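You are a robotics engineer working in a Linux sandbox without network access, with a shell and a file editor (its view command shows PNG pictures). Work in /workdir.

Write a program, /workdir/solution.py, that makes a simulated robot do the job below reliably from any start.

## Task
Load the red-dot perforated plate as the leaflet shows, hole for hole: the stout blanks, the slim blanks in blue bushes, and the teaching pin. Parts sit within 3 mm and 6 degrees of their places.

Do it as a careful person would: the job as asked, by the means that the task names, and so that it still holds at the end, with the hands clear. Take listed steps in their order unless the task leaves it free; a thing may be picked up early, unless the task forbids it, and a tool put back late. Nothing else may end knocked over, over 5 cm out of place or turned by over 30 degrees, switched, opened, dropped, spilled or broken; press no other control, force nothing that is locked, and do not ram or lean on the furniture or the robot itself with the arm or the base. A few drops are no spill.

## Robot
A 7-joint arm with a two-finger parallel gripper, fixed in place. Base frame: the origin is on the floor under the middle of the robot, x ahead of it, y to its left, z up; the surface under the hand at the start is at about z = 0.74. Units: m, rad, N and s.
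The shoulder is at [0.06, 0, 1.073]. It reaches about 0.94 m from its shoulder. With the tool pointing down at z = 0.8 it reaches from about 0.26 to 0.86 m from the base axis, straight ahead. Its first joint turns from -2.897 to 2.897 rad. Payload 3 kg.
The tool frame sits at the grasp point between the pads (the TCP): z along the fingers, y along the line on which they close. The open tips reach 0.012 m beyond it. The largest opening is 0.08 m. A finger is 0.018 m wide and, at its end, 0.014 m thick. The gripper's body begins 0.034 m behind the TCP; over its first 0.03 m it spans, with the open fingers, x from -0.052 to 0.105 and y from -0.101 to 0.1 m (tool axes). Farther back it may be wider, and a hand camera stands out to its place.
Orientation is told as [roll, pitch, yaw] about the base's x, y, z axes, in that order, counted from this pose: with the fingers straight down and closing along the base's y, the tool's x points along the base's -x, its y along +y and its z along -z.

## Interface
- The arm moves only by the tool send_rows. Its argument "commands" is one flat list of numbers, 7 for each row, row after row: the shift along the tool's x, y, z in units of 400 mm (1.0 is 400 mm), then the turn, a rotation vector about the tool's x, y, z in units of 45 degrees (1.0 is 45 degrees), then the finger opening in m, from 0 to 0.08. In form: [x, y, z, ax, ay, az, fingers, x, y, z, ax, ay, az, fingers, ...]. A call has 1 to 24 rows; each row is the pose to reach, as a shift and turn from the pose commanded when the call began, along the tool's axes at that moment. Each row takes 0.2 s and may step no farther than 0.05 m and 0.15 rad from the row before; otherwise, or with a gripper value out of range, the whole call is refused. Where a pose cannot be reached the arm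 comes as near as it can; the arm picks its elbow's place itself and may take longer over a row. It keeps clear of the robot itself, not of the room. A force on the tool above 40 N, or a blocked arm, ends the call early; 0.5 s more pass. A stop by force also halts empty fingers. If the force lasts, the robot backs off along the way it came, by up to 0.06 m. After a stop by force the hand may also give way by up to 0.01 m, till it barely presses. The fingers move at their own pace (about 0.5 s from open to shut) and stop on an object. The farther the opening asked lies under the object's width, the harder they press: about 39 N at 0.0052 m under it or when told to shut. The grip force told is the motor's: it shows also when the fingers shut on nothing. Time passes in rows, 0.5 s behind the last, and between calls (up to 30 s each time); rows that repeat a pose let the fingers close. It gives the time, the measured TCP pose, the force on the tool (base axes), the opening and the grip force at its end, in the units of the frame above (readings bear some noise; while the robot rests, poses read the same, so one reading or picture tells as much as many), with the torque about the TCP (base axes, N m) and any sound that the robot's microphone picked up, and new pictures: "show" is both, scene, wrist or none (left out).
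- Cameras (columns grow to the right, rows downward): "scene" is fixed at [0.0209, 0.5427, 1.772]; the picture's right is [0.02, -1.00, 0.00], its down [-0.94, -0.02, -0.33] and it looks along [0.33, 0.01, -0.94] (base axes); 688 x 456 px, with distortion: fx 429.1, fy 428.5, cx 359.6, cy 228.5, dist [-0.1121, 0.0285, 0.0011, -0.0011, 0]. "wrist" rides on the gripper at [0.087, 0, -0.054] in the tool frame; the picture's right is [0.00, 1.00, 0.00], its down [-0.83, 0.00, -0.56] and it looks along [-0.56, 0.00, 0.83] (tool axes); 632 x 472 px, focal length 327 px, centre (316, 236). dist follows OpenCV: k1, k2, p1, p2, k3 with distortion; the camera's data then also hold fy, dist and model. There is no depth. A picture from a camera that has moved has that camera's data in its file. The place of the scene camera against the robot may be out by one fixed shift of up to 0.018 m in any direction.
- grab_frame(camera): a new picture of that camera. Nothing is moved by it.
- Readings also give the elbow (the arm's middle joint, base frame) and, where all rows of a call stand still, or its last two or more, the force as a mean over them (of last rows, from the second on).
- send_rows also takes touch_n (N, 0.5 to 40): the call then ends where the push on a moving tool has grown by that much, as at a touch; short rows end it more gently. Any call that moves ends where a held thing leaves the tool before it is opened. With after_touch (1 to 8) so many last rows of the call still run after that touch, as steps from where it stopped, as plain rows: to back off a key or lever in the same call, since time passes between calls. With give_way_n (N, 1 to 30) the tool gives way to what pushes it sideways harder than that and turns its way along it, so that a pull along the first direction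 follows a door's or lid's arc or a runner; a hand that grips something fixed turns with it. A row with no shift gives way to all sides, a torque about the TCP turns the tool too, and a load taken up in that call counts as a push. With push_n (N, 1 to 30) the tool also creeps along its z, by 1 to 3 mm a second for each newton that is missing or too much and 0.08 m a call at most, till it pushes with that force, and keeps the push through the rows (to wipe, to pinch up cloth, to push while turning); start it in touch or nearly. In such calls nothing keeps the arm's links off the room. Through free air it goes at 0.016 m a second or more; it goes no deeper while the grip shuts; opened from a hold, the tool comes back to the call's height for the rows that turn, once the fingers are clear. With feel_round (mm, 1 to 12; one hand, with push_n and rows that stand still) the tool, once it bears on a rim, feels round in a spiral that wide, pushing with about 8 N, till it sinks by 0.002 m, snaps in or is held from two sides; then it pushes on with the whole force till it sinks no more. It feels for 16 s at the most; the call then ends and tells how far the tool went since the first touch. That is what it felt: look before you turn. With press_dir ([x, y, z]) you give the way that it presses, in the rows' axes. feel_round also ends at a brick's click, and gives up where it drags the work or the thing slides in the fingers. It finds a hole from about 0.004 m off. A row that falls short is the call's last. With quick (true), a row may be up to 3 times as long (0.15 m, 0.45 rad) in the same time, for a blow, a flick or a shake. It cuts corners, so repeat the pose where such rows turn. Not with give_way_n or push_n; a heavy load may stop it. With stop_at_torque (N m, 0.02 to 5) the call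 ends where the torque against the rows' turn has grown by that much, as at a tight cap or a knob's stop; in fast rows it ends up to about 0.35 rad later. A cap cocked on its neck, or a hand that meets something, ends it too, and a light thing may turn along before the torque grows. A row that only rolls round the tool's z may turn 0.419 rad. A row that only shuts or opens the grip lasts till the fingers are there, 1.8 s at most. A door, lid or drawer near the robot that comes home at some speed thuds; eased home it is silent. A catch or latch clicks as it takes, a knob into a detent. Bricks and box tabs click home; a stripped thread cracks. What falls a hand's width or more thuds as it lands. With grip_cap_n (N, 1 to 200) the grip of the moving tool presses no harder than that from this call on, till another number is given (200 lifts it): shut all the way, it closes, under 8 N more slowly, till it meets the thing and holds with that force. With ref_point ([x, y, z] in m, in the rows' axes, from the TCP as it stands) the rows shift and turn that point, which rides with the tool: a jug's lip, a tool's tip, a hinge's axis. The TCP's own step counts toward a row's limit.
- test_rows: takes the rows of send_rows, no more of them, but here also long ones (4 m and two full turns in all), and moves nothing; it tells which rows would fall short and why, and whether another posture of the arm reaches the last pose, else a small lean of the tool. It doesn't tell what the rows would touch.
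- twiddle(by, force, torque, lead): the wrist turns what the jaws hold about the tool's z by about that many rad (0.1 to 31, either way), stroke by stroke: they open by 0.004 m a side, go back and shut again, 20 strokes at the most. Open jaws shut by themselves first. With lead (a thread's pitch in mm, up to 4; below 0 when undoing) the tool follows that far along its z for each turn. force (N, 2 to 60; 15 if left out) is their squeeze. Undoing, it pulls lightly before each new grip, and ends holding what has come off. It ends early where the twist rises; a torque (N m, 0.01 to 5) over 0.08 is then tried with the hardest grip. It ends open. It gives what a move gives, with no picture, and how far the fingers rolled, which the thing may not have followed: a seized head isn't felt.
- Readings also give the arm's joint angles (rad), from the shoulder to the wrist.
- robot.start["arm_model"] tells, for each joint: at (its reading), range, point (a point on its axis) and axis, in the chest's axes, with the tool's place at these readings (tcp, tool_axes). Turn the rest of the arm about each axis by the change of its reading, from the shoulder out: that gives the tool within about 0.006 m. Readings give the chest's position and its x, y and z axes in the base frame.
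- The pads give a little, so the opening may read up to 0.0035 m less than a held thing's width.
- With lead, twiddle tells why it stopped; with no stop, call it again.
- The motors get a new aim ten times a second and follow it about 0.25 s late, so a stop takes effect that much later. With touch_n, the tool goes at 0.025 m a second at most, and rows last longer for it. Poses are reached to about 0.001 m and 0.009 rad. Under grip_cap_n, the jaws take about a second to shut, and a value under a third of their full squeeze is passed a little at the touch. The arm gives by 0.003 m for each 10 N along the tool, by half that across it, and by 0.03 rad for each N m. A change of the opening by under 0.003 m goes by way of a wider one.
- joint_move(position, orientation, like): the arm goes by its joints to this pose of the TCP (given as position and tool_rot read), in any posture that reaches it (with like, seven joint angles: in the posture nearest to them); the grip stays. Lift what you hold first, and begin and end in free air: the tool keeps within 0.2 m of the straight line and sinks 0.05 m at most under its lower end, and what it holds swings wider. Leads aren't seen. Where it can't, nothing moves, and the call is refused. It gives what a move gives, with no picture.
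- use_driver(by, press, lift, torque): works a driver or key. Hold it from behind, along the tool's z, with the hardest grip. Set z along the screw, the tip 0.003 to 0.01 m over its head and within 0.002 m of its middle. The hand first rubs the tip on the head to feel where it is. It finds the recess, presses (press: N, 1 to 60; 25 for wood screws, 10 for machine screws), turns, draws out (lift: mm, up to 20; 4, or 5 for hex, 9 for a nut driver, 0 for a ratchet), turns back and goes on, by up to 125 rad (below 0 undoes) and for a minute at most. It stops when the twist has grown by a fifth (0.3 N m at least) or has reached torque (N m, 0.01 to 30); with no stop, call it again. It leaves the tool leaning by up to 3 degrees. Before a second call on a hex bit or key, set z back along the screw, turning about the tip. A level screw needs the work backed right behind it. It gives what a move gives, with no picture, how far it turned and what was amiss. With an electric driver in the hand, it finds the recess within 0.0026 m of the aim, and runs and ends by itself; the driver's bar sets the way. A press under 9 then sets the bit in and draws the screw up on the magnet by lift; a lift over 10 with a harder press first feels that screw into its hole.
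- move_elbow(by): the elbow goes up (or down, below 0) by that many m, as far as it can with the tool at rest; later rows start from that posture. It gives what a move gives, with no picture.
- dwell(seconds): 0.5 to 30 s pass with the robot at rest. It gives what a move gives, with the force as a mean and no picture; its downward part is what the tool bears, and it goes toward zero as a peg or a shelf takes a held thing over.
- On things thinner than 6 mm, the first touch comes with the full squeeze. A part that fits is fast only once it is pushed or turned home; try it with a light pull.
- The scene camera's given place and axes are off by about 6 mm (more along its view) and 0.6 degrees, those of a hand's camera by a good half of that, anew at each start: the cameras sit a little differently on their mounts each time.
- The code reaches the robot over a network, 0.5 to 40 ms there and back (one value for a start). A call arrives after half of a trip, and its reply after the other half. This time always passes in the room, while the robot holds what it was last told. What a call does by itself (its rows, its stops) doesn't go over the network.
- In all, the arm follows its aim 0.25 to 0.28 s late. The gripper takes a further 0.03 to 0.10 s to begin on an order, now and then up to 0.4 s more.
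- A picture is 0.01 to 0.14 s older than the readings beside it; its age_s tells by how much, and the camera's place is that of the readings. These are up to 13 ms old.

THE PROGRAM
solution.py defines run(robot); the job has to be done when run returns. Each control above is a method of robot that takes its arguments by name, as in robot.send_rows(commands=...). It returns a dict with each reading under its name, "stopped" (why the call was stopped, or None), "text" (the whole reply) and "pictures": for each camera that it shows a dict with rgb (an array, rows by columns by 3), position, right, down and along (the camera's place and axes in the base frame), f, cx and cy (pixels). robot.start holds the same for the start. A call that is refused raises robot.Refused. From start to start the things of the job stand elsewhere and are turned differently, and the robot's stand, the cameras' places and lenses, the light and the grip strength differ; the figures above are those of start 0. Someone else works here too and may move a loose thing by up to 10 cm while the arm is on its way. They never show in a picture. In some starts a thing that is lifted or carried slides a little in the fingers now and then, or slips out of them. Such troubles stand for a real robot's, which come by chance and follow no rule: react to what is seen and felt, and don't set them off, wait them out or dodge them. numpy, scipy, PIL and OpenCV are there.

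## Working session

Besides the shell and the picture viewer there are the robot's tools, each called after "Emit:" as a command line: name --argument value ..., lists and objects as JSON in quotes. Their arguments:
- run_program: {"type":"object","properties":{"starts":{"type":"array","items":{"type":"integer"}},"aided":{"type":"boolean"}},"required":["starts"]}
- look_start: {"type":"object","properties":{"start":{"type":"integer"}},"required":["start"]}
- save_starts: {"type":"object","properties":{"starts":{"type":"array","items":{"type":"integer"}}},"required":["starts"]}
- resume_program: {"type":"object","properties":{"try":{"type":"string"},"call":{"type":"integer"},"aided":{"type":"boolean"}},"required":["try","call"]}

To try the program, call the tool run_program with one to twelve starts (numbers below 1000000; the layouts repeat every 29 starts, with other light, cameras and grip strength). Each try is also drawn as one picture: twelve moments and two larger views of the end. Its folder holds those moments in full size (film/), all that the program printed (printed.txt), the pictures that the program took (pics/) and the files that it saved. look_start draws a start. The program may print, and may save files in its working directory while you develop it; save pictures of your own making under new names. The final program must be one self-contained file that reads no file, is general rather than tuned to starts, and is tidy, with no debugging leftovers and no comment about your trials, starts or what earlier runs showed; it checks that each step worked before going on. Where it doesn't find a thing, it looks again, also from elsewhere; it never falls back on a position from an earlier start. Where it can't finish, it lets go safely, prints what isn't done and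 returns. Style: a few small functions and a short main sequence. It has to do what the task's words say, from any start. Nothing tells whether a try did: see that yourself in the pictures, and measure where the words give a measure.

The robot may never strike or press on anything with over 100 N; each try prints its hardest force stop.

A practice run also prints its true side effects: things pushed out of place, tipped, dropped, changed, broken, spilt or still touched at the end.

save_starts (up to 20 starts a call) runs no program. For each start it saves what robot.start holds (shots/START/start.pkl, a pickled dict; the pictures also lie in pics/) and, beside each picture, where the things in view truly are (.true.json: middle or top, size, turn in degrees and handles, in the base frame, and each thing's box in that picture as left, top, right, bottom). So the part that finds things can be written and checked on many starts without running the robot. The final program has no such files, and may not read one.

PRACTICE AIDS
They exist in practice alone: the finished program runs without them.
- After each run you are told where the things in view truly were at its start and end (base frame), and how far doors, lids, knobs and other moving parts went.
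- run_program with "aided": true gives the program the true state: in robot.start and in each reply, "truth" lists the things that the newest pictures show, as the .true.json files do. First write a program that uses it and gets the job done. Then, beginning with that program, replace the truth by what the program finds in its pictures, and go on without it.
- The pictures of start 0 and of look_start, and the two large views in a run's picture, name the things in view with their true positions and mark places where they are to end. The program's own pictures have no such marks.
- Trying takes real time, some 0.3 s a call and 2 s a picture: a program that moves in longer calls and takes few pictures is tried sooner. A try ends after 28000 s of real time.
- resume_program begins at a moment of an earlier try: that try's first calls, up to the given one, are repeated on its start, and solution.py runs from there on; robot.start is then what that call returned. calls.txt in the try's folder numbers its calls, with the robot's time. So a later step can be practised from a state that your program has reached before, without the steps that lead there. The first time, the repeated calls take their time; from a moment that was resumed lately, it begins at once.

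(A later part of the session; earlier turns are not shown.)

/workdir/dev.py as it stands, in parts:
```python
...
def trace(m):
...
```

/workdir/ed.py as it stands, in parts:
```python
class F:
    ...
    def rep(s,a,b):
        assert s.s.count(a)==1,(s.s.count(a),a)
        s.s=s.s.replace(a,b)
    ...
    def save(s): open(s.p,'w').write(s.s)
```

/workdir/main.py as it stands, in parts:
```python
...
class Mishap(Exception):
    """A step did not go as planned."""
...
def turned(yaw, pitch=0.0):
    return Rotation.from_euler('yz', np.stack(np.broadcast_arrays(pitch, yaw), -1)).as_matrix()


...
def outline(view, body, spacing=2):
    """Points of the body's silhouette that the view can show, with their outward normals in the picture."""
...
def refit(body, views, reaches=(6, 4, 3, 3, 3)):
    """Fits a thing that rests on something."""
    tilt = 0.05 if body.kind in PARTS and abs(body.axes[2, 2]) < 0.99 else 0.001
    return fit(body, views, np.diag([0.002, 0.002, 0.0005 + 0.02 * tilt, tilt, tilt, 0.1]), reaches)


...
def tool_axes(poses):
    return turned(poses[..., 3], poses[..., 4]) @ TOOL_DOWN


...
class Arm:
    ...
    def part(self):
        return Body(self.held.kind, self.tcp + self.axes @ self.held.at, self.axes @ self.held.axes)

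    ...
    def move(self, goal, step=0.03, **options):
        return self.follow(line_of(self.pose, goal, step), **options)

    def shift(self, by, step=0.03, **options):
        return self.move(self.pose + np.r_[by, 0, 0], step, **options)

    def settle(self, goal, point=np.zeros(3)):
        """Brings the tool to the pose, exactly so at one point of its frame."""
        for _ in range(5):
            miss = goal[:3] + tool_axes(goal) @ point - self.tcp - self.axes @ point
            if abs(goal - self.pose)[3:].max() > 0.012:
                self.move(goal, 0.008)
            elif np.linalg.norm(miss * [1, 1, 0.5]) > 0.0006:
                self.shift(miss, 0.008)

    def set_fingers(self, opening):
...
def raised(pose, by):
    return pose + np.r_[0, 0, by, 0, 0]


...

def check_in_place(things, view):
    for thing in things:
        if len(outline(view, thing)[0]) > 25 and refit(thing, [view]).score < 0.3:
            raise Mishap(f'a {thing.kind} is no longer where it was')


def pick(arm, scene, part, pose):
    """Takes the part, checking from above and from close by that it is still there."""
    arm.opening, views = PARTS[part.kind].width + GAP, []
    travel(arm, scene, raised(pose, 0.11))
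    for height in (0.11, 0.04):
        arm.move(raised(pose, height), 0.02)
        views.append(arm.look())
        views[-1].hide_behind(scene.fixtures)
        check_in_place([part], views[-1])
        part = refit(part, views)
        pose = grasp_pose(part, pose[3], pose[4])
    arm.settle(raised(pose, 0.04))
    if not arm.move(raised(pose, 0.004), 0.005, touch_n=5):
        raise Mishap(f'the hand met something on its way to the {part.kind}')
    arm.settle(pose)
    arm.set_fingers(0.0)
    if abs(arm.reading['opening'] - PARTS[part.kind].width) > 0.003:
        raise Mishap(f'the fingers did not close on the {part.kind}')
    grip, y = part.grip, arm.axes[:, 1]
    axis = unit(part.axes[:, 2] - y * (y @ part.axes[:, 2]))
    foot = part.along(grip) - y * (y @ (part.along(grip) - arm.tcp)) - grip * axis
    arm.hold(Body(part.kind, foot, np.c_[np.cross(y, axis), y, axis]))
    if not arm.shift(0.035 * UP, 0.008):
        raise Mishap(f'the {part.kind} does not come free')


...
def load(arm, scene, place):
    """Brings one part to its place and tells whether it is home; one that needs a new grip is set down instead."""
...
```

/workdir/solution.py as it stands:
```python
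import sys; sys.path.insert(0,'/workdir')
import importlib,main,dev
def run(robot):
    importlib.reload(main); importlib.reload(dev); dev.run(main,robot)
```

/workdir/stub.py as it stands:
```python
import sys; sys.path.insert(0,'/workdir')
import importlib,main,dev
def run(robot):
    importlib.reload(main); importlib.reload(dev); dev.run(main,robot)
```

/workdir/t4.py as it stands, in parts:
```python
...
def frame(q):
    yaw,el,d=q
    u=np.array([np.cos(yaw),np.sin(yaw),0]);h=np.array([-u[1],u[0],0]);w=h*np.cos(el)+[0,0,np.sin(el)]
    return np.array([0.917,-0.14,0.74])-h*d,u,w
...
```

```bash
cd /workdir; ls runs/018_start19 runs/018_start19/film; cat watch.py; cat dev.py; tail -30 runs/018_start19/trace.txt | cut -c1-200; for s in 0 6 9 10 14; do tail -3 runs/017_start$s/calls.txt | cut -c1-150; grep "last round" runs/017_start$s/trace.txt; done
```

```text
runs/018_start19:
calls.txt
film
film.png
log.pkl
pics
printed.txt
solution.py
trace.txt

runs/018_start19/film:
00_0s.png
01_25s.png
02_84s.png
03_109s.png
04_141s.png
05_178s.png
06_240s.png
07_322s.png
08_398s.png
09_492s.png
10_612s.png
11_719s.png
"""tells from an aided log when things slid in the hand or moved elsewhere"""
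import pickle,sys,numpy as np,main as m
from scipy.spatial.transform import Rotation as R
np.set_printoptions(precision=1,suppress=True,linewidth=200)
for path in sys.argv[1:]:
    L=pickle.load(open(path+'/log.pkl','rb')); print(path); known=[]; last=None; r0=None
    for i,(n,k,r) in enumerate(L):
        if 'position' in r: r0=r
        if r.get('sound') or 'heard' in r.get('text','') or 'sound' in r.get('text',''): print('  ',i,'SOUND',[l for l in r['text'].split('\n') if 'sound' in l or 'heard' in l])
        p=np.array(r0['position']); A=R.from_euler('xyz',r0['tool_rot']).as_matrix()@m.TOOL_DOWN
        gripping=r0['gripper_force']>5 and r0['opening']>0.004; now=None
        for t in r.get('truth') or []:
            c=np.array(t['centre']); q=(c-p)@A*1000
            if gripping and np.linalg.norm(q[:2])<25 and abs(q[2])<60 and abs(q[1])<4 and t['name'].split()[0] in('stout','slim','reducing','teaching') and abs(min(t['size'])-r0['opening'])<0.004:
                now=q,t['tilt']
                if last is not None and (np.linalg.norm(q-last[0])>1.8 or abs(t['tilt']-last[1])>1.5): print('  ',i,'t%.0f'%r0['time'],'in hand',t['name'][:6],last[0],'->',q,'tilt',last[1],t['tilt'],'pitch %.0f'%np.degrees(np.arccos(-A[2,2])),'z %.3f'%p[2],r0['opening'],r0['gripper_force'])
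                continue
            if not any(nm==t['name'] and np.linalg.norm(c-o)<0.003 for nm,o in known):
                if i>31 and np.linalg.norm(c[:2]-p[:2])>0.004 or i>31 and t['tilt']>3: print('  ',i,'t%.0f'%r0['time'],'new place',t['name'],t['centre'],t['yaw'],t['tilt'],'tcp',p.round(3).tolist())
                known.append((t['name'],c))
        last=now if gripping else None
"""development harness: logs calls, traces functions, allows replay"""
import pickle,time,sys,copy,numpy as np,cv2
np.set_printoptions(precision=4,suppress=True,linewidth=200)
class Rec:
    def __init__(s,robot,log): s._r=robot; s.start=robot.start; s.Refused=robot.Refused; s.log=log; log.append(('start',{},pack(robot.start)))
    def __getattr__(s,n):
        f=getattr(s._r,n)
        def g(**k):
            r=f(**k); s.log.append((n,k,pack(r)))
            if r.get('stopped'): say('   stop@%d'%(len(s.log)-1),r['stopped'][:90],r.get('force'))
            return r
        return g
def pack(r):
    r=dict(r); r['pictures']={k:dict(p,rgb=cv2.imencode('.png',p['rgb'])[1]) for k,p in r.get('pictures',{}).items() if k=='wrist'}; return r
def unpack(r):
    r=dict(r); r['pictures']={k:dict(p,rgb=cv2.imdecode(p['rgb'],1)) for k,p in r['pictures'].items()}; return r
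class End(BaseException): pass
class Play:
    class Refused(Exception): pass
    def __init__(s,path): s.log=pickle.load(open(path,'rb')); s.start=unpack(s.log[0][2]); s.i=0
    def __getattr__(s,n):
        def g(**k):
            s.i+=1
            if s.i>=len(s.log) or s.log[s.i][0]!=n: raise End(s.i)
            r=s.log[s.i][2]
            if r.get('stopped'): say('   stop@%d'%s.i,r['stopped'][:90],r.get('force'))
            return unpack(r)
        return g
OUT=[None]; COUNT=[lambda:0]
def say(*a): print(*a,file=OUT[0] or sys.stdout,flush=True)
def B(b): return '%s(%.4f %.4f %.4f ax %.2f %.2f %.2f s%.2f)'%(b.kind,*b.at,*b.axes[:,2],b.score)
def trace(m):
    def wrap(name,show):
        f=getattr(m,name,None)
        if f is None: return
        def g(*a,**k):
            t=time.process_time(); pre=copy.copy(a[0].held) if hasattr(a[0],'held') else None
            r=f(*a,**k); s=show(r,pre,*a)
            if s: say('[%d %.1fs]'%(COUNT[0](),time.process_time()-t),name,s)
            return r
        setattr(m,name,g)
    wrap('calibrate',lambda r,p,arm,v,*a:'%s %s mount %s'%(B(r),np.degrees(np.arctan2(r.axes[1,0],r.axes[0,0])).round(2),arm.mount))
    wrap('find_panel',lambda r,p,*a:B(r))
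    wrap('find_things',lambda r,p,v,s,*a:'seats %d empty %d spot %s\n    '%(len(s.plan),len(s.empty),s.spot)+'\n    '.join(B(b) for b in s.holders+s.loose))
    H=lambda h:'%s %.1f'%((h.at*1000).round(2),np.degrees(np.arctan2(h.axes[0,2],-h.axes[2,2])))
    wrap('pick',lambda r,p,arm,*a:'held %s open %s grip %s'%(H(arm.held),arm.reading['opening'],arm.reading['gripper_force']))
    wrap('see_held',lambda r,p,arm,*a:'%s slid %.1f best %s'%(H(arm.held),1000*np.linalg.norm(arm.held.at-p.at),np.round([last[-19].score,max(b.score for b in last[-18:])],2)))
    wrap('see_plate',lambda r,p,s,v:'%s %.2f holes %d'%(s.plate.at,np.degrees(np.arctan2(s.plate.axes[1,0],s.plate.axes[0,0])),holes[0]))
    wrap('lower_in',lambda r,p,arm,seat,*a:'%s foot-seat %s force %s'%(r,((arm.part.at-seat.at)*1000).round(2),arm.reading['force']))
    wrap('read_plan',lambda r,p,*a:' '.join('%s%d'%(k[:2],h) for k,h in r))
    h0=m.hole_centres; holes=[0]
    def hc(*a): r=h0(*a); holes[0]=len(r); return r
    m.hole_centres=hc
    f0=m.fit; last=[]
    def fit(*a,**k): last.append(f0(*a,**k)); del last[:-30]; return last[-1]
    m.fit=fit
    wrap('is_home',lambda r,p,seat,v:'%s %s %s'%(seat.kind,r,np.round([b.score for b in last[-4:]],2)) if r or last[-4].score>0.25 or len(v)<3 else '')
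    w0=m.ways; costs=[]
    def ways(*a):
        r=list(w0(*a)); costs.append(round(float(min(w[0] for w in r)),1)); return r
    m.ways=ways
    wrap('plan',lambda r,p,s,seat,*a:(' '.join(['%s%s'%(B(r[1]),' down %.3f'%r[1].reach_down if r[1].reach_down else ''),str(costs),'pick',str(r[2]),'place',str(r[3]),'seat' if r[4] is seat else B(r[4])]),costs.clear())[0])
    i0=m.Mishap.__init__
    def init(s,*a): say('[%d] MISHAP'%COUNT[0](),*a); Exception.__init__(s,*a)
    m.Mishap.__init__=init
def run(m,robot):
    log=[]; OUT[0]=open('trace.txt','w'); COUNT[0]=lambda:len(log)-1; trace(m)
    try: m.run(Rec(robot,log))
    finally: pickle.dump(log,open('log.pkl','wb')); OUT[0].close()
def replay(m,path):
    p=Play(path); COUNT[0]=lambda:p.i; trace(m)
    try: m.run(p)
    except End as e: say('replay ends',e)
if __name__=='__main__':
    import main; replay(main,sys.argv[1]+'/log.pkl')
[340 0.4s] pick held [ 0.19 -0.   66.29] 0.2 open 0.0078 grip 21.5
[343 0.2s] see_held [ 0.25  0.09 64.92] 0.2 slid 1.4 best [0.72 0.48]
[343 0.1s] see_plate [ 0.6546 -0.0145  0.7787] -90.07 holes 29
[346 0.0s] lower_in True foot-seat [0.93 0.16 1.14] force [-0.3, -0.3, 1.1]
[349 0.0s] see_plate [ 0.6546 -0.0143  0.7787] -90.07 holes 26
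[349 0.0s] is_home slim True [0.48 0.43 0.36 0.4 ]
[349 1.5s] plan pin(0.7436 0.1826 0.7395 ax 0.00 0.00 1.00 s0.91) [0.0] pick [0.7436 0.1826 0.8005 0.811  0.0001] place [ 0.596  -0.0603  0.8154  0.4381  0.    ] seat
[359 0.4s] pick held [ 0.12  0.   61.06] 0.3 open 0.0205 grip 22.2
[362 0.3s] see_held [ 0.48  0.19 61.02] 0.2 slid 0.4 best [0.65 0.65]
[362 0.0s] see_plate [ 0.6546 -0.0143  0.7787] -90.15 holes 17
[365 0.0s] lower_in True foot-seat [ 0.62 -0.05  0.64] force [-0.8, -0.8, -0.9]
[368 0.0s] see_plate [ 0.6546 -0.0146  0.7787] -90.15 holes 13
[368 0.0s] is_home pin True [0.69 0.33 0.25 0.3 ]
[398 3.2s] calibrate plate(0.6544 -0.0145 0.7793 ax 0.00 -0.00 1.00 s0.00) -89.99 mount [-0.002  -0.0009  0.0128  0.0026 -0.0045  0.0033]
[398 2.3s] find_panel panel(0.8338 -0.1123 0.7606 ax -0.86 0.09 0.50 s0.84)
[398 0.1s] is_home stout True [0.71 0.45 0.41 0.35]
[398 0.1s] is_home stout True [0.67 0.36 0.34 0.4 ]
[398 0.1s] is_home stout True [0.68 0.52 0.47 0.41]
[398 0.1s] is_home bush True [0.62 0.45 0.29 0.24]
[398 0.1s] is_home bush True [0.7  0.54 0.4  0.35]
[398 0.1s] is_home bush True [0.7  0.53 0.4  0.37]
[398 0.1s] is_home bush True [0.67 0.5  0.34 0.28]
[398 0.1s] is_home slim True [0.66 0.55 0.37 0.28]
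[398 0.1s] is_home slim True [0.49 0.35 0.36 0.34]
[398 0.1s] is_home slim True [0.5  0.39 0.33 0.31]
[398 0.1s] is_home slim True [0.63 0.41 0.39 0.38]
[398 0.2s] is_home pin True [0.91 0.72 0.5  0.32]
[398 12.9s] find_things seats 12 empty 0 spot [ 0.4884 -0.2565  0.74  ]
    narrow holder(0.5790 0.2498 0.7404 ax -0.00 -0.00 1.00 s0.95)
    wide holder(0.6884 -0.3039 0.7403 ax -0.00 0.00 1.00 s0.94)
275 472.2 s grab_frame
276 474.2 s send_rows
277 474.2 s grab_frame
last round from 247
293 490.8 s grab_frame
294 492.8 s send_rows
295 492.8 s grab_frame
last round from 265
277 474.7 s grab_frame
278 476.7 s send_rows
279 476.7 s grab_frame
last round from 249
264 468.6 s send_rows
265 469.8 s send_rows
266 469.8 s grab_frame
last round from 255
282 485.5 s grab_frame
283 487.5 s send_rows
284 487.5 s grab_frame
last round from 254
```

```bash
cd /workdir; cat > verify.py <<'EOF'
"""end state from an aided log: each part's distance from its hole (by the true plate) and tilt"""
import pickle,sys,numpy as np,main as m
for path in sys.argv[1:]:
    L=pickle.load(open(path+'/log.pkl','rb')); things=[]
    last=max(i for i,(n,k,r) in enumerate(L) if r.get('gripper_force',0)>5 and 0.004<r.get('opening',0)<0.03 and k.get('commands',[1]*7)[6]==0)
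    for n,k,r in L[:last+2:-1]:
        for t in r.get('truth') or []:
            if not any(t['name']==o['name'] and np.linalg.norm(np.subtract(t['centre'],o['centre']))<0.004 for o in things): things.append(t)
    if '-v' in path or len(sys.argv)==2: print([(t['name'],t['centre'],t['yaw']) for t in things if 'plate' in t['name']])
    pl=[l for l in open(path+'/trace.txt') if 'calibrate' in l][-1]
    at=np.array(pl.split('plate(')[1].split()[:3],float); yaw=np.radians(float(pl.split(') ')[1].split()[0]))
    H=at+m.HOLES@m.turned(yaw).T; out=[]
    for t in things:
        d=np.linalg.norm((H-t['centre'])[:,:2],axis=1)
        if d.min()<0.03 and t['name'].split()[0] in('stout','slim','reducing','teaching'): out.append((t['name'][:2],int(d.argmin()),round(d.min()*1000,1),t['centre'][2],t['tilt']))
    want={'st':([36,38,40],0.805),'re':([14,16,18,20],0.775),'sl':([14,16,18,20],0.795),'te':([5],0.796)}
    ok=len(out)==12 and all(h in want[k][0] and d<2 and abs(z-want[k][1])<0.0015 and t<4 for k,h,d,z,t in out)
    print(path,'OK' if ok else sorted(out),'max off',max(o[2] for o in out),'max tilt',max(o[4] for o in out))
EOF
python verify.py runs/018_start*; cp stub.py solution.py
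```

```text
runs/018_start12 OK max off 1.2 max tilt 0
runs/018_start15 OK max off 1.2 max tilt 0
runs/018_start16 OK max off 1.4 max tilt 0
runs/018_start17 OK max off 1.7 max tilt 0
runs/018_start19 OK max off 1.4 max tilt 0
runs/018_start20 OK max off 1.5 max tilt 0
```

Emit:
resume_program --try "017_start0" --call 247 --aided true

```text
start 0: the program ran to its end; ended at 1154 s after 393 calls; force stops 2, the hardest at 40 N; side effects: none; picture: runs/019_start0/film.png
truly, at the start (base frame, m): stout carbide blank middle [0.191, 0.79, 0.796], turned 138.0 degrees; stout carbide blank middle [0.224, 0.761, 0.796], turned 138.0 degrees; stout carbide blank middle [0.256, 0.732, 0.796], turned 138.0 degrees; teaching pin middle [0.145, 0.708, 0.781], turned -62.0 degrees; reducing bush middle [0.491, 0.428, 0.756], turned -65.0 degrees; slim carbide blank middle [0.596, 0.52, 0.786], turned 124.0 degrees; reducing bush middle [0.55, 0.623, 0.756], turned 116.0 degrees; slim carbide blank middle [0.62, 0.484, 0.786], turned 124.0 degrees; reducing bush middle [0.805, 0.376, 0.756], turned -135.0 degrees; slim carbide blank middle [0.645, 0.447, 0.786], turned 124.0 degrees; reducing bush middle [0.7, 0.348, 0.756], turned -46.0 degrees; slim carbide blank middle [0.67, 0.411, 0.786], turned 124.0 degrees
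truly, at the end (base frame, m): stout carbide blank middle [0.445, 0.637, 0.805], turned 147.0 degrees; stout carbide blank middle [0.477, 0.603, 0.805], turned 21.0 degrees; stout carbide blank middle [0.412, 0.669, 0.805], turned 125.0 degrees; teaching pin middle [0.395, 0.521, 0.796], turned -94.0 degrees; reducing bush middle [0.444, 0.539, 0.775], turned 158.0 degrees; slim carbide blank middle [0.347, 0.636, 0.795], turned 124.0 degrees; reducing bush middle [0.346, 0.636, 0.775], turned 113.0 degrees; slim carbide blank middle [0.38, 0.603, 0.795], turned 99.0 degrees; reducing bush middle [0.411, 0.57, 0.775], turned -75.0 degrees; slim carbide blank middle [0.411, 0.57, 0.795], turned 128.0 degrees; reducing bush middle [0.379, 0.603, 0.775], turned -40.0 degrees; slim carbide blank middle [0.444, 0.539, 0.795], turned 144.0 degrees; narrow blank holder middle [0.207, 0.775, 0.755], turned -42.0 degrees
Looking again: the stout does not come free.
Looking again: the stout is not in the fingers.
The plate is loaded.
```

```bash
cd /workdir; grep -vE "is_home|see_plate" runs/019_start0/trace.txt | cut -c1-230; python watch.py runs/019_start0 | cut -c1-200
```

```text
[30 3.0s] calibrate plate(0.4033 0.5945 0.7790 ax 0.00 -0.00 1.00 s0.00) -44.84 mount [-0.0028  0.0025  0.002  -0.0002  0.0016  0.002 ]
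[30 1.9s] find_panel panel(0.6217 0.6398 0.7606 ax -0.56 -0.65 0.51 s0.91)
[34 0.0s] read_plan st36 st38 st40 bu14 bu16 bu18 bu20 sl14 sl16 sl18 sl20 pi5
[34 32.2s] find_things seats 12 empty 9 spot [0.1816 0.485  0.7397]
    narrow holder(0.2078 0.7754 0.7396 ax 0.00 -0.00 1.00 s0.93)
    wide holder(0.6110 0.4504 0.7396 ax -0.00 -0.00 1.00 s0.91)
    bush(0.8055 0.3768 0.7396 ax -0.00 0.00 1.00 s0.90)
    bush(0.7008 0.3483 0.7395 ax -0.00 -0.00 1.00 s0.89)
    bush(0.3814 0.5956 0.7962 ax -0.11 -0.94 -0.31 s0.87)
    pin(0.1446 0.7077 0.7399 ax -0.00 0.00 1.00 s0.88)
    stout(0.2236 0.7605 0.7454 ax -0.00 -0.00 1.00 s0.73)
    slim(0.6207 0.4838 0.7451 ax -0.00 -0.00 1.00 s0.69)
    slim(0.6702 0.4109 0.7451 ax 0.00 -0.00 1.00 s0.69)
    slim(0.6455 0.4473 0.7452 ax 0.00 -0.00 1.00 s0.65)
[34 0.8s] plan stout(0.2236 0.7605 0.7454 ax -0.00 -0.00 1.00 s0.73) [0.1] pick [ 0.2237  0.7601  0.8314  2.009  -0.0872] place [ 0.4446  0.6356  0.8407  1.577  -0.0873] seat
[48] MISHAP the stout does not come free
   stop@49 stopped in row 17: the held thing left the tool; the commanded pose is now the measured on [-0.4, -0.7, -0.2]
[49] MISHAP the stout is not in the fingers
[82 3.0s] calibrate plate(0.4032 0.5946 0.7798 ax 0.00 -0.00 1.00 s0.00) -44.91 mount [-0.0026  0.0027  0.0013  0.0001  0.0021  0.0018]
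[82 2.0s] find_panel panel(0.6217 0.6402 0.7615 ax -0.57 -0.65 0.50 s0.91)
[82 56.2s] find_things seats 12 empty 9 spot [0.4546 0.3061 0.7405]
    narrow holder(0.2073 0.7744 0.7406 ax 0.00 -0.00 1.00 s0.94)
    wide holder(0.6105 0.4502 0.7407 ax -0.00 -0.00 1.00 s0.92)
    bush(0.8054 0.3765 0.7407 ax -0.00 -0.00 1.00 s0.90)
    bush(0.7005 0.3482 0.7404 ax -0.00 -0.00 1.00 s0.87)
    bush(0.3813 0.5956 0.7971 ax -0.11 -0.94 -0.32 s0.86)
    pin(0.1447 0.7079 0.7409 ax -0.00 0.00 1.00 s0.90)
    stout(0.1183 0.4596 0.7475 ax 0.56 0.83 0.00 s0.84)
    stout(0.2189 0.7727 0.7705 ax -0.00 0.00 1.00 s0.81)
    slim(0.6699 0.4106 0.7464 ax 0.00 -0.00 1.00 s0.68)
    slim(0.6205 0.4835 0.7460 ax -0.00 -0.00 1.00 s0.65)
    slim(0.6452 0.4470 0.7460 ax -0.00 -0.00 1.00 s0.63)
[82 0.8s] plan stout(0.2189 0.7727 0.7705 ax -0.00 0.00 1.00 s0.81) [0.2] pick [ 0.2188  0.7723  0.8565  1.4179 -0.0873] place [ 0.4445  0.6355  0.8415  1.577  -0.0873] seat
[96 0.3s] pick held [ 7.06 -0.   85.8 ] -5.0 open 0.0136 grip 38.9
[99 0.1s] see_held [ 7.22  0.09 86.45] -4.9 slid 0.7 best [0.87 0.87]
[106 0.0s] lower_in True foot-seat [ 0.11 -0.17  0.24] force [0.0, 1.1, -0.5]
[109 0.8s] plan stout(0.1183 0.4596 0.7475 ax 0.56 0.83 0.00 s0.84) [3.3] pick [0.1654 0.5298 0.7569 0.9803 0.7827] place [ 0.477   0.5997  0.84    1.6161 -0.7854] seat
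[118 0.3s] pick held [53.15 -0.   65.92] -43.8 open 0.0131 grip 38.7
   stop@119 stopped in row 7: the held thing left the tool; the commanded pose is now the measured one [-0.2, -0.5, 0.2]
[119] MISHAP the stout is not in the fingers
[150 2.7s] calibrate plate(0.4032 0.5945 0.7795 ax 0.00 -0.00 1.00 s0.00) -44.93 mount [-0.0022  0.0029  0.0017 -0.0011  0.0032  0.0016]
[150 1.6s] find_panel panel(0.6219 0.6399 0.7608 ax -0.57 -0.65 0.50 s0.92)
[150 61.8s] find_things seats 12 empty 8 spot [0.4545 0.3061 0.7402]
    narrow holder(0.2074 0.7743 0.7400 ax -0.00 -0.00 1.00 s0.97)
    wide holder(0.6106 0.4502 0.7401 ax -0.00 0.00 1.00 s0.93)
    bush(0.8049 0.3763 0.7405 ax -0.00 -0.00 1.00 s0.90)
    bush(0.7004 0.3481 0.7401 ax -0.00 -0.00 1.00 s0.87)
    bush(0.3813 0.5956 0.7968 ax -0.11 -0.94 -0.32 s0.85)
    pin(0.1448 0.7078 0.7401 ax -0.00 0.00 1.00 s0.90)
    stout(0.1358 0.4932 0.7472 ax 0.61 0.79 -0.00 s0.87)
    slim(0.6698 0.4106 0.7456 ax -0.00 -0.00 1.00 s0.68)
    slim(0.6451 0.4471 0.7456 ax -0.00 -0.00 1.00 s0.66)
    slim(0.6206 0.4835 0.7456 ax -0.00 -0.00 1.00 s0.64)
[150 0.8s] plan stout(0.1970 0.5723 0.7470 ax -0.61 -0.79 0.00 s0.87) [3.5] pick [0.1453 0.5055 0.7565 4.0542 0.7841] place [ 0.4769  0.5999  0.8397  1.5159 -0.7854] seat
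[161 0.4s] pick held [53.34 -0.   66.5 ] -44.5 open 0.0131 grip 39.1
[165 0.2s] see_held [53.46  0.1  66.82] -44.6 slid 0.4 best [0.81 0.83]
[169 0.0s] lower_in True foot-seat [-0.23 -0.08 -0.47] force [-0.3, -0.3, -0.6]
[172 3.0s] plan bush(0.3813 0.5956 0.7968 ax -0.11 -0.94 -0.32 s0.85) [6.1] pick [ 0.3783  0.5689  0.7949  1.4586 -0.1554] place [ 0.4449  0.3116  0.7565 -0.5236 -0.1047] bush(0.4683 0.2981 0.7591 ax -0.83 0.48 -0.28 s0.85)
[181 0.4s] pick held [-26.14   0.     2.44] 101.7 open 0.0197 grip 38.9
[183 0.2s] see_held [-25.89  -0.01   1.84] 101.7 slid 0.7 best [0.83 0.83]
   stop@186 stopped in row 5: the force on the tool changed by as much as was asked; the commanded pos [-0.4, 0.6, 1.0]
[218 3.4s] calibrate plate(0.4034 0.5946 0.7794 ax 0.00 -0.00 1.00 s0.00) -44.91 mount [-0.0025  0.0028  0.0016 -0.0008  0.0024  0.0012]
[218 2.4s] find_panel panel(0.6219 0.6399 0.7607 ax -0.57 -0.65 0.51 s0.89)
[218 30.9s] find_things seats 12 empty 7 spot [0.1816 0.4853 0.7401]
    narrow holder(0.2072 0.7745 0.7400 ax -0.00 -0.00 1.00 s0.97)
    wide holder(0.6105 0.4503 0.7401 ax -0.00 0.00 1.00 s0.92)
    bush(0.4789 0.2977 0.7459 ax -0.85 0.49 0.20 s0.90)
    bush(0.8053 0.3763 0.7402 ax -0.00 -0.00 1.00 s0.89)
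    bush(0.7003 0.3480 0.7401 ax -0.00 -0.00 1.00 s0.86)
    pin(0.1448 0.7079 0.7402 ax -0.00 0.00 1.00 s0.88)
    slim(0.6453 0.4471 0.7456 ax -0.00 -0.00 1.00 s0.65)
    slim(0.6700 0.4107 0.7457 ax 0.00 -0.00 1.00 s0.63)
    slim(0.6205 0.4835 0.7456 ax -0.00 -0.00 1.00 s0.62)
[218 2.0s] plan bush(0.7003 0.3480 0.7401 ax -0.00 -0.00 1.00 s0.86) [3.1, 2.0] pick [ 0.6998  0.3468  0.7724  1.1478 -0.2618] place [ 0.3784  0.6013  0.7958  1.2341 -0.2618] seat
[228 0.4s] pick held [ 6.83  0.   31.51] -15.3 open 0.0189 grip 39.1
[231 0.2s] see_held [ 7.24 -0.   31.02] -15.3 slid 0.6 best [0.77 0.77]
[234 0.0s] lower_in True foot-seat [0.1  0.07 4.  ] force [1.0, -2.5, -0.6]
[237 2.0s] plan bush(0.8053 0.3763 0.7402 ax -0.00 -0.00 1.00 s0.89) [3.1, 1.6] pick [ 0.8038  0.3755  0.7724  0.5176 -0.3491] place [ 0.4114  0.5682  0.7962  1.5682 -0.3491] seat
[247 0.4s] pick held [ 9.54  0.   30.59] -19.9 open 0.0193 grip 39.0
[250 0.2s] see_held [ 9.86 -0.09 30.84] -19.9 slid 0.4 best [0.73 0.73]
[253 0.0s] lower_in True foot-seat [0.37 0.53 4.57] force [0.2, 0.4, -0.2]
[256 1.0s] plan bush(0.4789 0.2977 0.7459 ax -0.85 0.49 0.20 s0.90) [2.7] pick [0.453  0.3128 0.7566 2.6162 0.6696] place [ 0.444   0.5345  0.7968  1.6008 -0.6981] seat
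[265 0.3s] pick held [17.56 -0.   26.58] -42.2 open 0.0188 grip 38.7
[268 0.2s] see_held [17.45 -0.11 26.61] -42.2 slid 0.2 best [0.72 0.73]
[271 0.0s] lower_in True foot-seat [-0.31  0.35  5.5 ] force [0.0, -0.5, -0.1]
[274 1.3s] plan slim(0.6205 0.4835 0.7456 ax -0.00 -0.00 1.00 s0.62) [0.0] pick [ 0.6205  0.4834  0.8116  1.3617 -0.0001] place [0.3786 0.6026 0.8211 0.9344 0.    ] seat
[284 0.4s] pick held [ 0.11  0.   66.09] 0.1 open 0.0072 grip 39.2
[287 0.2s] see_held [ 0.4  -0.13 65.9 ] 0.1 slid 0.4 best [0.82 0.53]
[291 0.0s] lower_in True foot-seat [0.72 0.09 0.03] force [0.1, 0.0, -0.4]
[294 1.3s] plan slim(0.6453 0.4471 0.7456 ax -0.00 -0.00 1.00 s0.65) [0.0] pick [ 0.6453  0.4471  0.8116  1.3023 -0.0001] place [0.4114 0.57   0.8211 1.3684 0.    ] seat
[308 0.4s] pick held [ 0.12  0.   66.01] -0.2 open 0.007 grip 39.0
[311 0.2s] see_held [ 0.59 -0.02 65.68] -0.2 slid 0.6 best [0.84 0.58]
[315 0.0s] lower_in True foot-seat [ 0.22 -0.14  0.65] force [0.0, 0.6, -1.2]
[318 1.5s] plan slim(0.6700 0.4107 0.7457 ax 0.00 -0.00 1.00 s0.63) [0.0] pick [ 0.67    0.4107  0.8117  1.1426 -0.    ] place [0.4439 0.5378 0.8211 1.5007 0.    ] seat
[331 0.4s] pick held [-0.42 -0.   65.46] 0.2 open 0.0072 grip 38.8
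[334 0.2s] see_held [ 0.27 -0.18 65.17] 0.1 slid 0.8 best [0.78 0.59]
[340 0.1s] lower_in True foot-seat [0.37 0.48 0.46] force [-0.6, -0.1, 0.1]
[343 1.6s] plan pin(0.1448 0.7079 0.7402 ax -0.00 0.00 1.00 s0.88) [0.0] pick [0.1448 0.7079 0.8012 2.0016 0.0001] place [0.3948 0.5205 0.8161 1.4491 0.    ] seat
[353 0.4s] pick held [ 0.48  0.   60.86] -0.2 open 0.0206 grip 38.7
[356 0.3s] see_held [ 0.61  0.3  60.97] -0.3 slid 0.3 best [0.66 0.66]
[360 0.0s] lower_in True foot-seat [ 0.42 -0.96  1.06] force [-1.1, 0.1, 1.7]
[393 2.9s] calibrate plate(0.4033 0.5945 0.7791 ax 0.00 -0.00 1.00 s0.00) -44.91 mount [-0.0022  0.0029  0.0018 -0.0019  0.0027  0.0014]
[393 1.5s] find_panel panel(0.6219 0.6400 0.7605 ax -0.57 -0.65 0.50 s0.91)
[393 7.7s] find_things seats 12 empty 0 spot [0.1815 0.4853 0.7398]
    narrow holder(0.2072 0.7745 0.7395 ax 0.00 -0.00 1.00 s0.97)
    wide holder(0.6106 0.4502 0.7398 ax -0.00 0.00 1.00 s0.97)
runs/019_start0
   35 t501 new place box of nitrile gloves [0.304, 1.117, 0.773] -41.0 0 tcp [0.223, 0.76, 1.02]
   48 t518 in hand stout  [ 2.4 -0.3 38.8] -> [-13.2  -2.1  39.2] tilt 0 0 pitch 4 z 0.858 0.0137 38.7
   49 SOUND ['heard: thud, thud']
   49 t522 new place stout carbide blank [0.146, 0.501, 0.747] 146.0 90 tcp [0.181, 0.486, 0.966]
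   119 t655 new place stout carbide blank [0.166, 0.533, 0.747] 142.0 90 tcp [0.166, 0.53, 0.915]
   162 t752 in hand stout  [17.3 -0.1 31.5] -> [18.2  0.2 31. ] tilt 90 42 pitch 3 z 0.916 0.0129 39.3
   163 t755 in hand stout  [18.2  0.2 31. ] -> [17.7  0.4 31.1] tilt 42 1 pitch 45 z 0.915 0.0129 39.5
   170 t766 new place stout carbide blank [0.477, 0.603, 0.805] 21.0 0 tcp [0.476, 0.594, 0.84]
   182 t789 in hand reduci [-9.4  0.1  5.9] -> [-10.6  -0.5   5.6] tilt 111 106 pitch 4 z 0.832 0.0197 39.3
   187 t796 new place reducing bush [0.464, 0.305, 0.749] -125.0 81 tcp [0.446, 0.312, 0.76]
   266 t958 in hand reduci [ 6.2  0.3 14.4] -> [ 6.   0.5 14.7] tilt 81 0 pitch 42 z 0.847 0.0188 38.6
   272 t967 new place reducing bush [0.443, 0.538, 0.775] 159.0 0 tcp [0.444, 0.533, 0.796]
```

View /workdir/runs/019_start0/film.png

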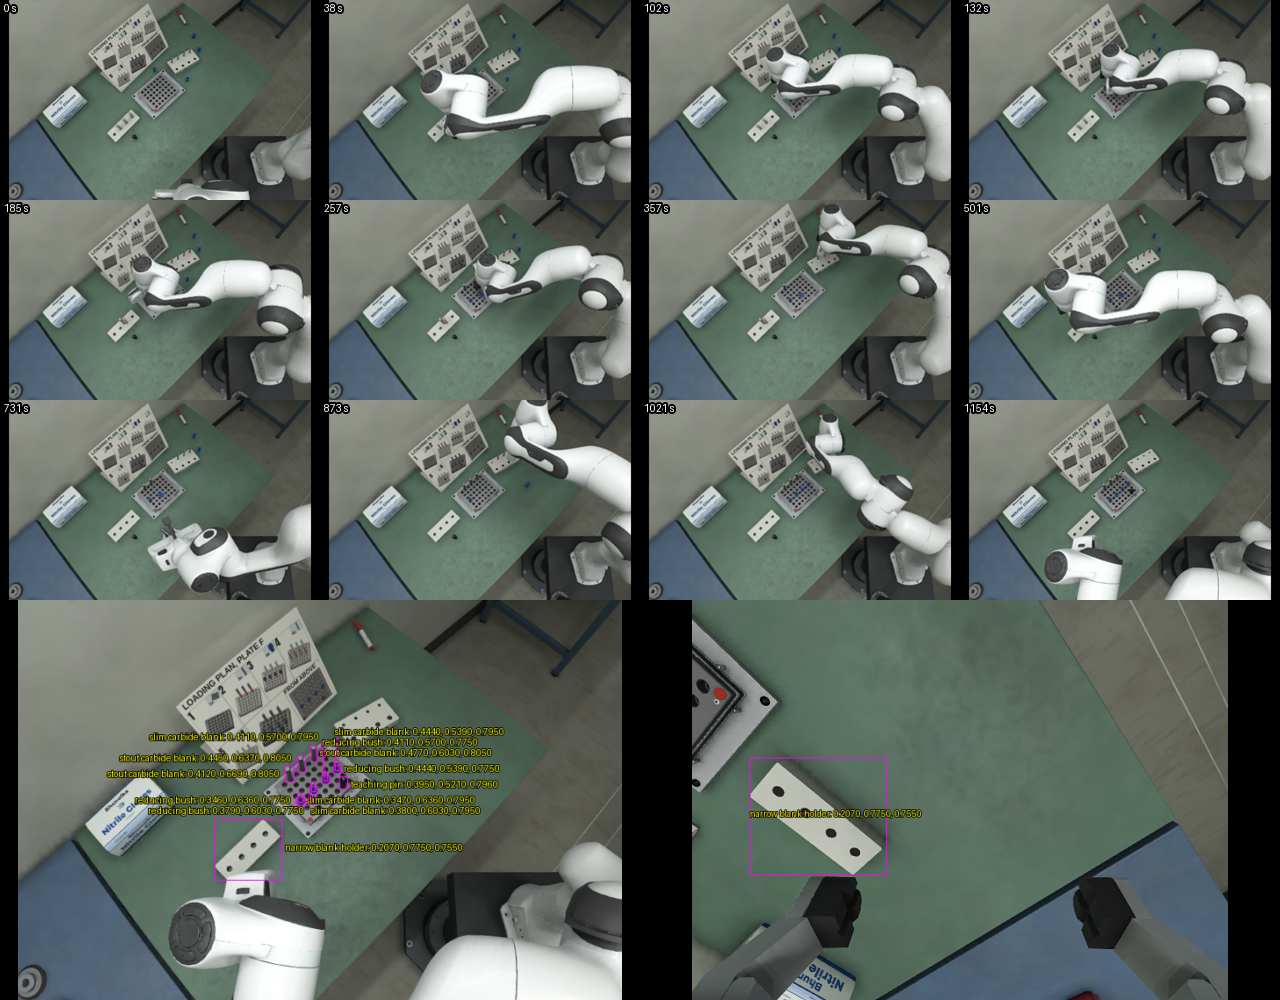

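```bash
cd /workdir; cat calls.py; python calls.py runs/019_start0 34-52 | cut -c1-260; python calls.py runs/019_start0 115-120 | cut -c1-260; grep -n "stop@" runs/017_start0/trace.txt runs/019_start0/trace.txt | cut -c1-200
```

```text
import pickle,sys,numpy as np
L=pickle.load(open(sys.argv[1]+'/log.pkl','rb'))
for rg in sys.argv[2:]:
  a,b=map(int,rg.split('-'))
  for i in range(a,min(b+1,len(L))):
    n,k,r=L[i]
    if n=='grab_frame': print(i,'pic',r['pictures']['wrist'].get('age_s')); continue
    print(i,n[:4],len(k.get('commands',[]))//7,k.get('touch_n',''),'t%.1f'%r['time'],r['position'],r['tool_rot'],r['force'],r['opening'],r['gripper_force'],r.get('sound',''),'STOP' if r.get('stopped') else '')
34 pic 0.051
35 send 19  t501.4 [0.2228, 0.7605, 1.0195] [-0.003, -0.086, 2.011] [0.1, 0.3, 0.1] 0.0218 0.0  
36 send 6  t503.1 [0.2238, 0.7606, 0.9417] [-0.004, -0.086, 2.009] [1.3, -0.4, 0.8] 0.0218 0.1  
37 pic 0.039
38 send 6  t504.9 [0.224, 0.7596, 0.871] [-0.004, -0.086, 2.009] [0.2, -1.0, -0.4] 0.0218 0.0  
39 pic 0.047
40 send 3  t506.1 [0.224, 0.7598, 0.8724] [-0.004, -0.086, 2.011] [-0.4, -0.8, -0.6] 0.0218 0.0  
41 send 10 5 t508.7 [0.2242, 0.7592, 0.8363] [-0.004, -0.086, 2.011] [0.0, -0.3, 0.9] 0.0218 0.0  
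42 send 3  t509.8 [0.2238, 0.7601, 0.8347] [-0.003, -0.089, 2.009] [1.8, -0.2, 3.2] 0.0218 0.0  
43 send 3  t510.9 [0.2244, 0.7602, 0.8347] [-0.007, -0.093, 2.009] [-0.2, -1.8, 7.4] 0.0218 0.1  
44 send 3  t512.0 [0.2247, 0.7598, 0.8347] [-0.009, -0.094, 2.011] [0.0, -0.4, 10.1] 0.0218 0.1  
45 send 3  t513.2 [0.2247, 0.7608, 0.8347] [-0.004, -0.103, 2.009] [0.3, -1.2, 15.2] 0.0218 0.2  
46 send 3  t514.3 [0.2242, 0.76, 0.8349] [0.0, -0.089, 2.007] [0.6, -1.0, 17.5] 0.0218 0.0  
47 send 5  t516.0 [0.2241, 0.7599, 0.8349] [-0.002, -0.089, 2.006] [-0.6, -0.1, 17.3] 0.0137 39.1  
48 send 7  t518.0 [0.2243, 0.7577, 0.8581] [0.012, -0.075, 2.006] [1.1, 0.1, -1.3] 0.0137 38.7  
49 send 17  t522.0 [0.1811, 0.4859, 0.966] [0.001, -0.085, 2.524] [-0.4, -0.7, -0.2] 0.0 30.0  STOP
50 send 3 3 t523.1 [0.1811, 0.486, 0.9661] [0.001, -0.085, 2.524] [0.2, -0.3, 0.4] 0.0 30.6  
51 send 5  t524.6 [0.1811, 0.486, 0.9661] [0.001, -0.085, 2.524] [-0.2, -0.2, 0.8] 0.0078 0.0  
52 send 7  t526.5 [0.1819, 0.4854, 1.0155] [0.001, -0.085, 2.524] [0.0, -0.7, 0.6] 0.0078 0.1  
115 send 10 5 t648.3 [0.1653, 0.5306, 0.7607] [-0.003, 0.789, 0.982] [0.6, 0.5, -0.4] 0.0215 0.2  
116 send 3  t649.4 [0.1653, 0.5299, 0.7571] [-0.003, 0.789, 0.982] [-0.1, -0.8, -0.2] 0.0215 0.1  
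117 send 5  t651.1 [0.1653, 0.53, 0.757] [-0.003, 0.789, 0.982] [-0.6, -0.4, 0.0] 0.0131 38.1  
118 send 7  t653.1 [0.1662, 0.5299, 0.7923] [-0.003, 0.784, 0.983] [-0.5, 0.1, -2.1] 0.0131 38.7  
119 send 23  t655.0 [0.1665, 0.5297, 0.9153] [-0.003, 0.78, 0.982] [-0.2, -0.5, 0.2] 0.0 29.6  STOP
120 send 5  t656.5 [0.1666, 0.5298, 0.9153] [-0.002, 0.78, 0.982] [-0.7, -0.7, 0.9] 0.0081 0.0  
runs/017_start0/trace.txt:30:   stop@73 stopped in row 5: the force on the tool changed by as much as was asked; the commanded pos [1.2, -0.4, -0.9]
runs/017_start0/trace.txt:74:   stop@212 stopped in row 7: the held thing left the tool; the commanded pose is now the measured one [0.7, 0.7, -0.3]
runs/019_start0/trace.txt:20:   stop@49 stopped in row 17: the held thing left the tool; the commanded pose is now the measured on [-0.4, -0.7, -0.2]
runs/019_start0/trace.txt:48:   stop@119 stopped in row 7: the held thing left the tool; the commanded pose is now the measured one [-0.2, -0.5, 0.2]
runs/019_start0/trace.txt:77:   stop@186 stopped in row 5: the force on the tool changed by as much as was asked; the commanded pos [-0.4, 0.6, 1.0]
```

```bash
cd /workdir; python calls.py runs/017_start0 68-76 | cut -c1-260; python calls.py runs/019_start0 181-188 | cut -c1-260; python - <<'EOF'
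import pickle
for p,i in (('runs/017_start0',73),('runs/019_start0',186),('runs/018_start17',327)):
    L=pickle.load(open(p+'/log.pkl','rb')); print(L[i][2]['text'][:700]); print()
EOF
grep -iv "s send_rows$\|s grab_frame$" runs/019_start0/calls.txt | head; sed -n 20,34p runs/017_start0/trace.txt | cut -c1-220
```

```text
68 send 16  t126.2 [0.4451, 0.6352, 0.9743] [0.005, -0.082, 1.578] [1.0, -0.8, -2.8] 0.0138 39.1  
69 send 6  t128.0 [0.4446, 0.6348, 0.8985] [0.005, -0.082, 1.579] [0.7, -0.4, -1.9] 0.0138 39.6  
70 pic 0.031
71 send 8 6 t130.4 [0.4445, 0.6364, 0.8715] [0.005, -0.082, 1.579] [-0.3, -0.5, -1.6] 0.0138 38.9  
72 send 3  t131.5 [0.4445, 0.6365, 0.8696] [0.005, -0.082, 1.579] [-0.5, 0.7, -2.0] 0.0138 38.6  
73 send 12 8 t133.0 [0.4446, 0.6363, 0.8657] [0.005, -0.082, 1.579] [1.2, -0.4, -0.9] 0.0138 39.5  STOP
74 send 4  t152.1 [0.4436, 0.6361, 0.8412] [-0.004, -0.082, 1.567] [2.3, -2.2, 5.0] 0.0136 39.0  
75 send 5  t154.2 [0.4436, 0.636, 0.8412] [-0.004, -0.084, 1.567] [0.1, -0.3, -0.7] 0.0215 0.1  
76 send 7  t156.2 [0.441, 0.6371, 0.8878] [0.005, -0.084, 1.567] [-0.4, -0.2, -0.5] 0.0215 0.0  
181 send 7  t784.0 [0.379, 0.5688, 0.8304] [0.002, -0.157, 1.459] [0.8, -0.5, 0.6] 0.0197 38.9  
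182 send 23  t789.2 [0.4447, 0.3119, 0.8318] [0.002, -0.075, -0.522] [0.1, 0.0, -0.6] 0.0197 39.3  
183 pic 0.052
184 send 4  t790.8 [0.4463, 0.311, 0.7916] [0.002, -0.075, -0.522] [-0.5, -0.5, 0.2] 0.0197 38.9  
185 send 8 3 t792.9 [0.4458, 0.3114, 0.7653] [0.002, -0.075, -0.522] [0.3, -0.5, -0.9] 0.0197 38.8  
186 send 9 3 t794.5 [0.4459, 0.3117, 0.7597] [0.002, -0.075, -0.522] [-0.4, 0.6, 1.0] 0.0197 39.1  STOP
187 send 5  t796.4 [0.4459, 0.3117, 0.7597] [0.002, -0.075, -0.522] [0.6, -0.7, -0.3] 0.0277 0.0  
188 send 7  t798.3 [0.4453, 0.3108, 0.8098] [0.002, -0.075, -0.522] [-0.1, -0.1, 0.6] 0.0277 0.0  
time: 133.0
position: [0.4446, 0.6363, 0.8657]
tool_rot: [0.005, -0.082, 1.579]
force: [1.2, -0.4, -0.9]
moment: [-0.03, -0.01, -0.01]
opening: 0.0138
gripper_force: 39.5
joint angles: [0.693, 0.866, 0.435, 1.396, -0.358, 0.894, -0.384]
elbow: [0.256, 0.2107, 1.2204]
joints allow a turn about the tool's z of: [2.967, -3.491]
chest position: [0.0001, -0.0001, 1.073]
chest axes: [[1.0, 0.0, 0.0], [0.0, 1.0, 0.0], [0.0, 0.0, 1.0]]
stopped in row 5: the force on the tool changed by as much as was asked; the commanded pose now lies on the row's line, as far along as the tool got

time: 794.5
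position: [0.4459, 0.3117, 0.7597]
tool_rot: [0.002, -0.075, -0.522]
force: [-0.4, 0.6, 1.0]
moment: [-0.01, -0.04, 0.02]
opening: 0.0197
gripper_force: 39.1
joint angles: [-1.255, -1.025, 2.091, 2.262, 1.363, 0.78, 0.384]
elbow: [0.0372, 0.3, 1.2033]
joints allow a turn about the tool's z of: [1.571, -4.712]
chest position: [0.0001, -0.0001, 1.073]
chest axes: [[1.0, 0.0, 0.0], [0.0, 1.0, 0.0], [0.0, 0.0, 1.0]]
stops so far: 2, the hardest at 40 N
stopped in row 5: the force on the tool changed by as much as was asked; the commanded pose now lies on the row's line, as far along as the tool got

time: 583.9
position: [0.5964, 0.0388, 0.8158]
tool_rot: [0.002, -0.087, 0.621]
force: [0.1, 0.9, -0.3]
mean force: [-0.59, 0.09, 0.91]
moment: [0.02, 0.0, 0.01]
opening: 0.021
gripper_force: 22.3
joint angles: [-0.236, 0.424, 0.276, 2.306, -0.169, 0.361, -0.454]
elbow: [0.2613, -0.0238, 1.328]
joints allow a turn about the tool's z of: [3.316, -3.84]
chest position: [0.0002, -0.0, 1.0731]
chest axes: [[1.0, 0.0, 0.0], [0.0, 1.0, 0.0], [0.0, 0.0, 1.0]]
stopped in row 12: the force on the tool changed by as much as was asked; the commanded pose now lies on the row's line, as far along as the tool got

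[48 0.3s] pick held [ 0.32  0.   86.83] -0.3 open 0.0137 grip 39.0
[51 0.2s] see_held [ 1.    0.09 86.53] -0.3 slid 0.8 best [0.87 0.87]
[51 0.0s] see_plate [0.4033 0.5941 0.7798] -44.92 holes 20
[54 0.0s] lower_in True foot-seat [0.07 0.36 0.21] force [-0.2, 0.8, -1.3]
[57 0.0s] see_plate [0.4031 0.594  0.7798] -44.91 holes 20
[57 0.0s] is_home stout True [0.76 0.75 0.34 0.34]
[57 0.7s] plan stout(0.2238 0.7606 0.7462 ax -0.00 0.00 1.00 s0.77) [0.1] pick [ 0.224   0.7602  0.8322  2.0087 -0.0872] place [ 0.4444  0.635   0.8414  1.5767 -0.0873] seat
[67 0.3s] pick held [ 6.77  0.   85.94] -4.8 open 0.0138 grip 39.4
[70 0.2s] see_held [ 7.45  0.08 85.73] -4.8 slid 0.7 best [0.88 0.88]
[70 0.0s] see_plate [0.403  0.5942 0.7798] -44.94 holes 30
   stop@73 stopped in row 5: the force on the tool changed by as much as was asked; the commanded pos [1.2, -0.4, -0.9]
[74 0.0s] lower_in True foot-seat [-0.46  0.04 -0.32] force [2.3, -2.2, 5.0]
[77 0.1s] see_plate [0.4036 0.5945 0.7798] -44.77 holes 24
[77 0.0s] is_home stout True [0.76 0.59 0.56 0.47]
[77 0.8s] plan stout(0.1910 0.7900 0.7460 ax 0.00 0.00 1.00 s0.81) [0.3] pick [ 0.191   0.7891  0.8319  1.5565 -0.1745] place [ 0.4774  0.6028  0.8414  1.5157 -0.1745] seat
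```

```bash
cd /workdir; python - <<'EOF'
import pickle,glob,re
for p in ['runs/017_start0','runs/019_start0']+sorted(glob.glob('runs/018*'))+sorted(glob.glob('runs/016*')):
    L=pickle.load(open(p+'/log.pkl','rb')); last=None
    for i,(n,k,r) in enumerate(L):
        s=[l for l in r.get('text','').split('\n') if 'stops so far' in l]
        if s and s!=last: print(p,i,s,r.get('time'),r.get('stopped')); last=s
EOF
head -5 runs/019_start0/calls.txt; grep -v "send_rows$\|grab_frame$" runs/019_start0/calls.txt | head
```

```text
runs/019_start0 0 ['stops so far: 2, the hardest at 40 N'] 416.2 None
1 3.2 s send_rows
2 3.2 s grab_frame
3 7.1 s send_rows
4 7.1 s grab_frame
5 9.7 s send_rows
```

```bash
cd /workdir; cat ed.py; python - <<'EOF'
from ed import F
f=F()
f.rep('''        """Brings the tool to the pose, exactly so at one point of its frame."""
        for _ in range(5):
            miss = goal[:3] + tool_axes(goal) @ point - self.tcp - self.axes @ point
            if abs(goal - self.pose)[3:].max() > 0.012:
                self.move(goal, 0.008)
            elif np.linalg.norm(miss * [1, 1, 0.5]) > 0.0006:
                self.shift(miss, 0.008)
''','''        """Brings the tool to the pose, exactly so at one point of its frame; tells whether it met nothing."""
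        for _ in range(5):
            miss = goal[:3] + tool_axes(goal) @ point - self.tcp - self.axes @ point
            if abs(goal - self.pose)[3:].max() > 0.012:
                self.move(goal, 0.008)
            elif np.linalg.norm(miss * [1, 1, 0.5]) > 0.0006:
                self.shift(miss, 0.008)
            if self.reading['force'][2] > 5:
                return False
        return True
''')
f.rep('''    if not arm.move(raised(pose, 0.004), 0.005, touch_n=5):
        raise Mishap(f'the hand met something on its way to the {part.kind}')
    arm.settle(pose)
''','''    if not (arm.move(raised(pose, 0.004), 0.005, touch_n=5) and arm.settle(pose)):
        raise Mishap(f'the hand met something on its way to the {part.kind}')
''')
f.rep('''def check_in_place(things, view):
    for thing in things:
        if len(outline(view, thing)[0]) > 25 and refit(thing, [view]).score < 0.3:
            raise Mishap(f'a {thing.kind} is no longer where it was')


''','')
f.rep('''        check_in_place([part], views[-1])
''','''        if len(outline(views[-1], part)[0]) > 25 and refit(part, views[-1:]).score < 0.3:
            raise Mishap(f'the {part.kind} is no longer where it was')
''')
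f.save()
EOF
python -c "import main"; python - <<'EOF'
import pickle,glob,numpy as np
F=[]
for p in sorted(glob.glob('/workdir/runs/018*')):
    L=pickle.load(open(p+'/log.pkl','rb'))
    f=np.array([r['force'] for n,k,r in L if 'force' in r and r['gripper_force']<1]); print(p,f.std(0).round(2),f.max(0),f.min(0))
EOF
```

```text
class F:
    def __init__(s,p='main.py'): s.p=p; s.s=open(p).read()
    def rep(s,a,b):
        assert s.s.count(a)==1,(s.s.count(a),a)
        s.s=s.s.replace(a,b)
    def cut(s,a,b,new):
        i=s.s.index(a); j=s.s.index(b,i) if b else len(s.s)
        s.s=s.s[:i]+new+s.s[j:]
    def save(s): open(s.p,'w').write(s.s)
/workdir/runs/018_start12 [0.49 0.55 0.5 ] [1.2 1.9 1.4] [-1.3 -1.7 -1.1]
/workdir/runs/018_start15 [0.54 0.52 0.48] [1.4 1.9 2.5] [-1.5 -2.  -1.1]
/workdir/runs/018_start16 [0.55 0.49 0.5 ] [1.2 1.1 1.3] [-1.5 -1.3 -1.4]
/workdir/runs/018_start17 [0.5  0.49 0.48] [1.1 1.5 1.3] [-1.5 -1.4 -1. ]
/workdir/runs/018_start19 [0.53 0.45 0.56] [1.4 1.  2.6] [-1.2 -1.6 -1.5]
/workdir/runs/018_start20 [0.52 0.48 0.56] [1.3 1.1 1.5] [-1.6 -1.6 -1.2]
```

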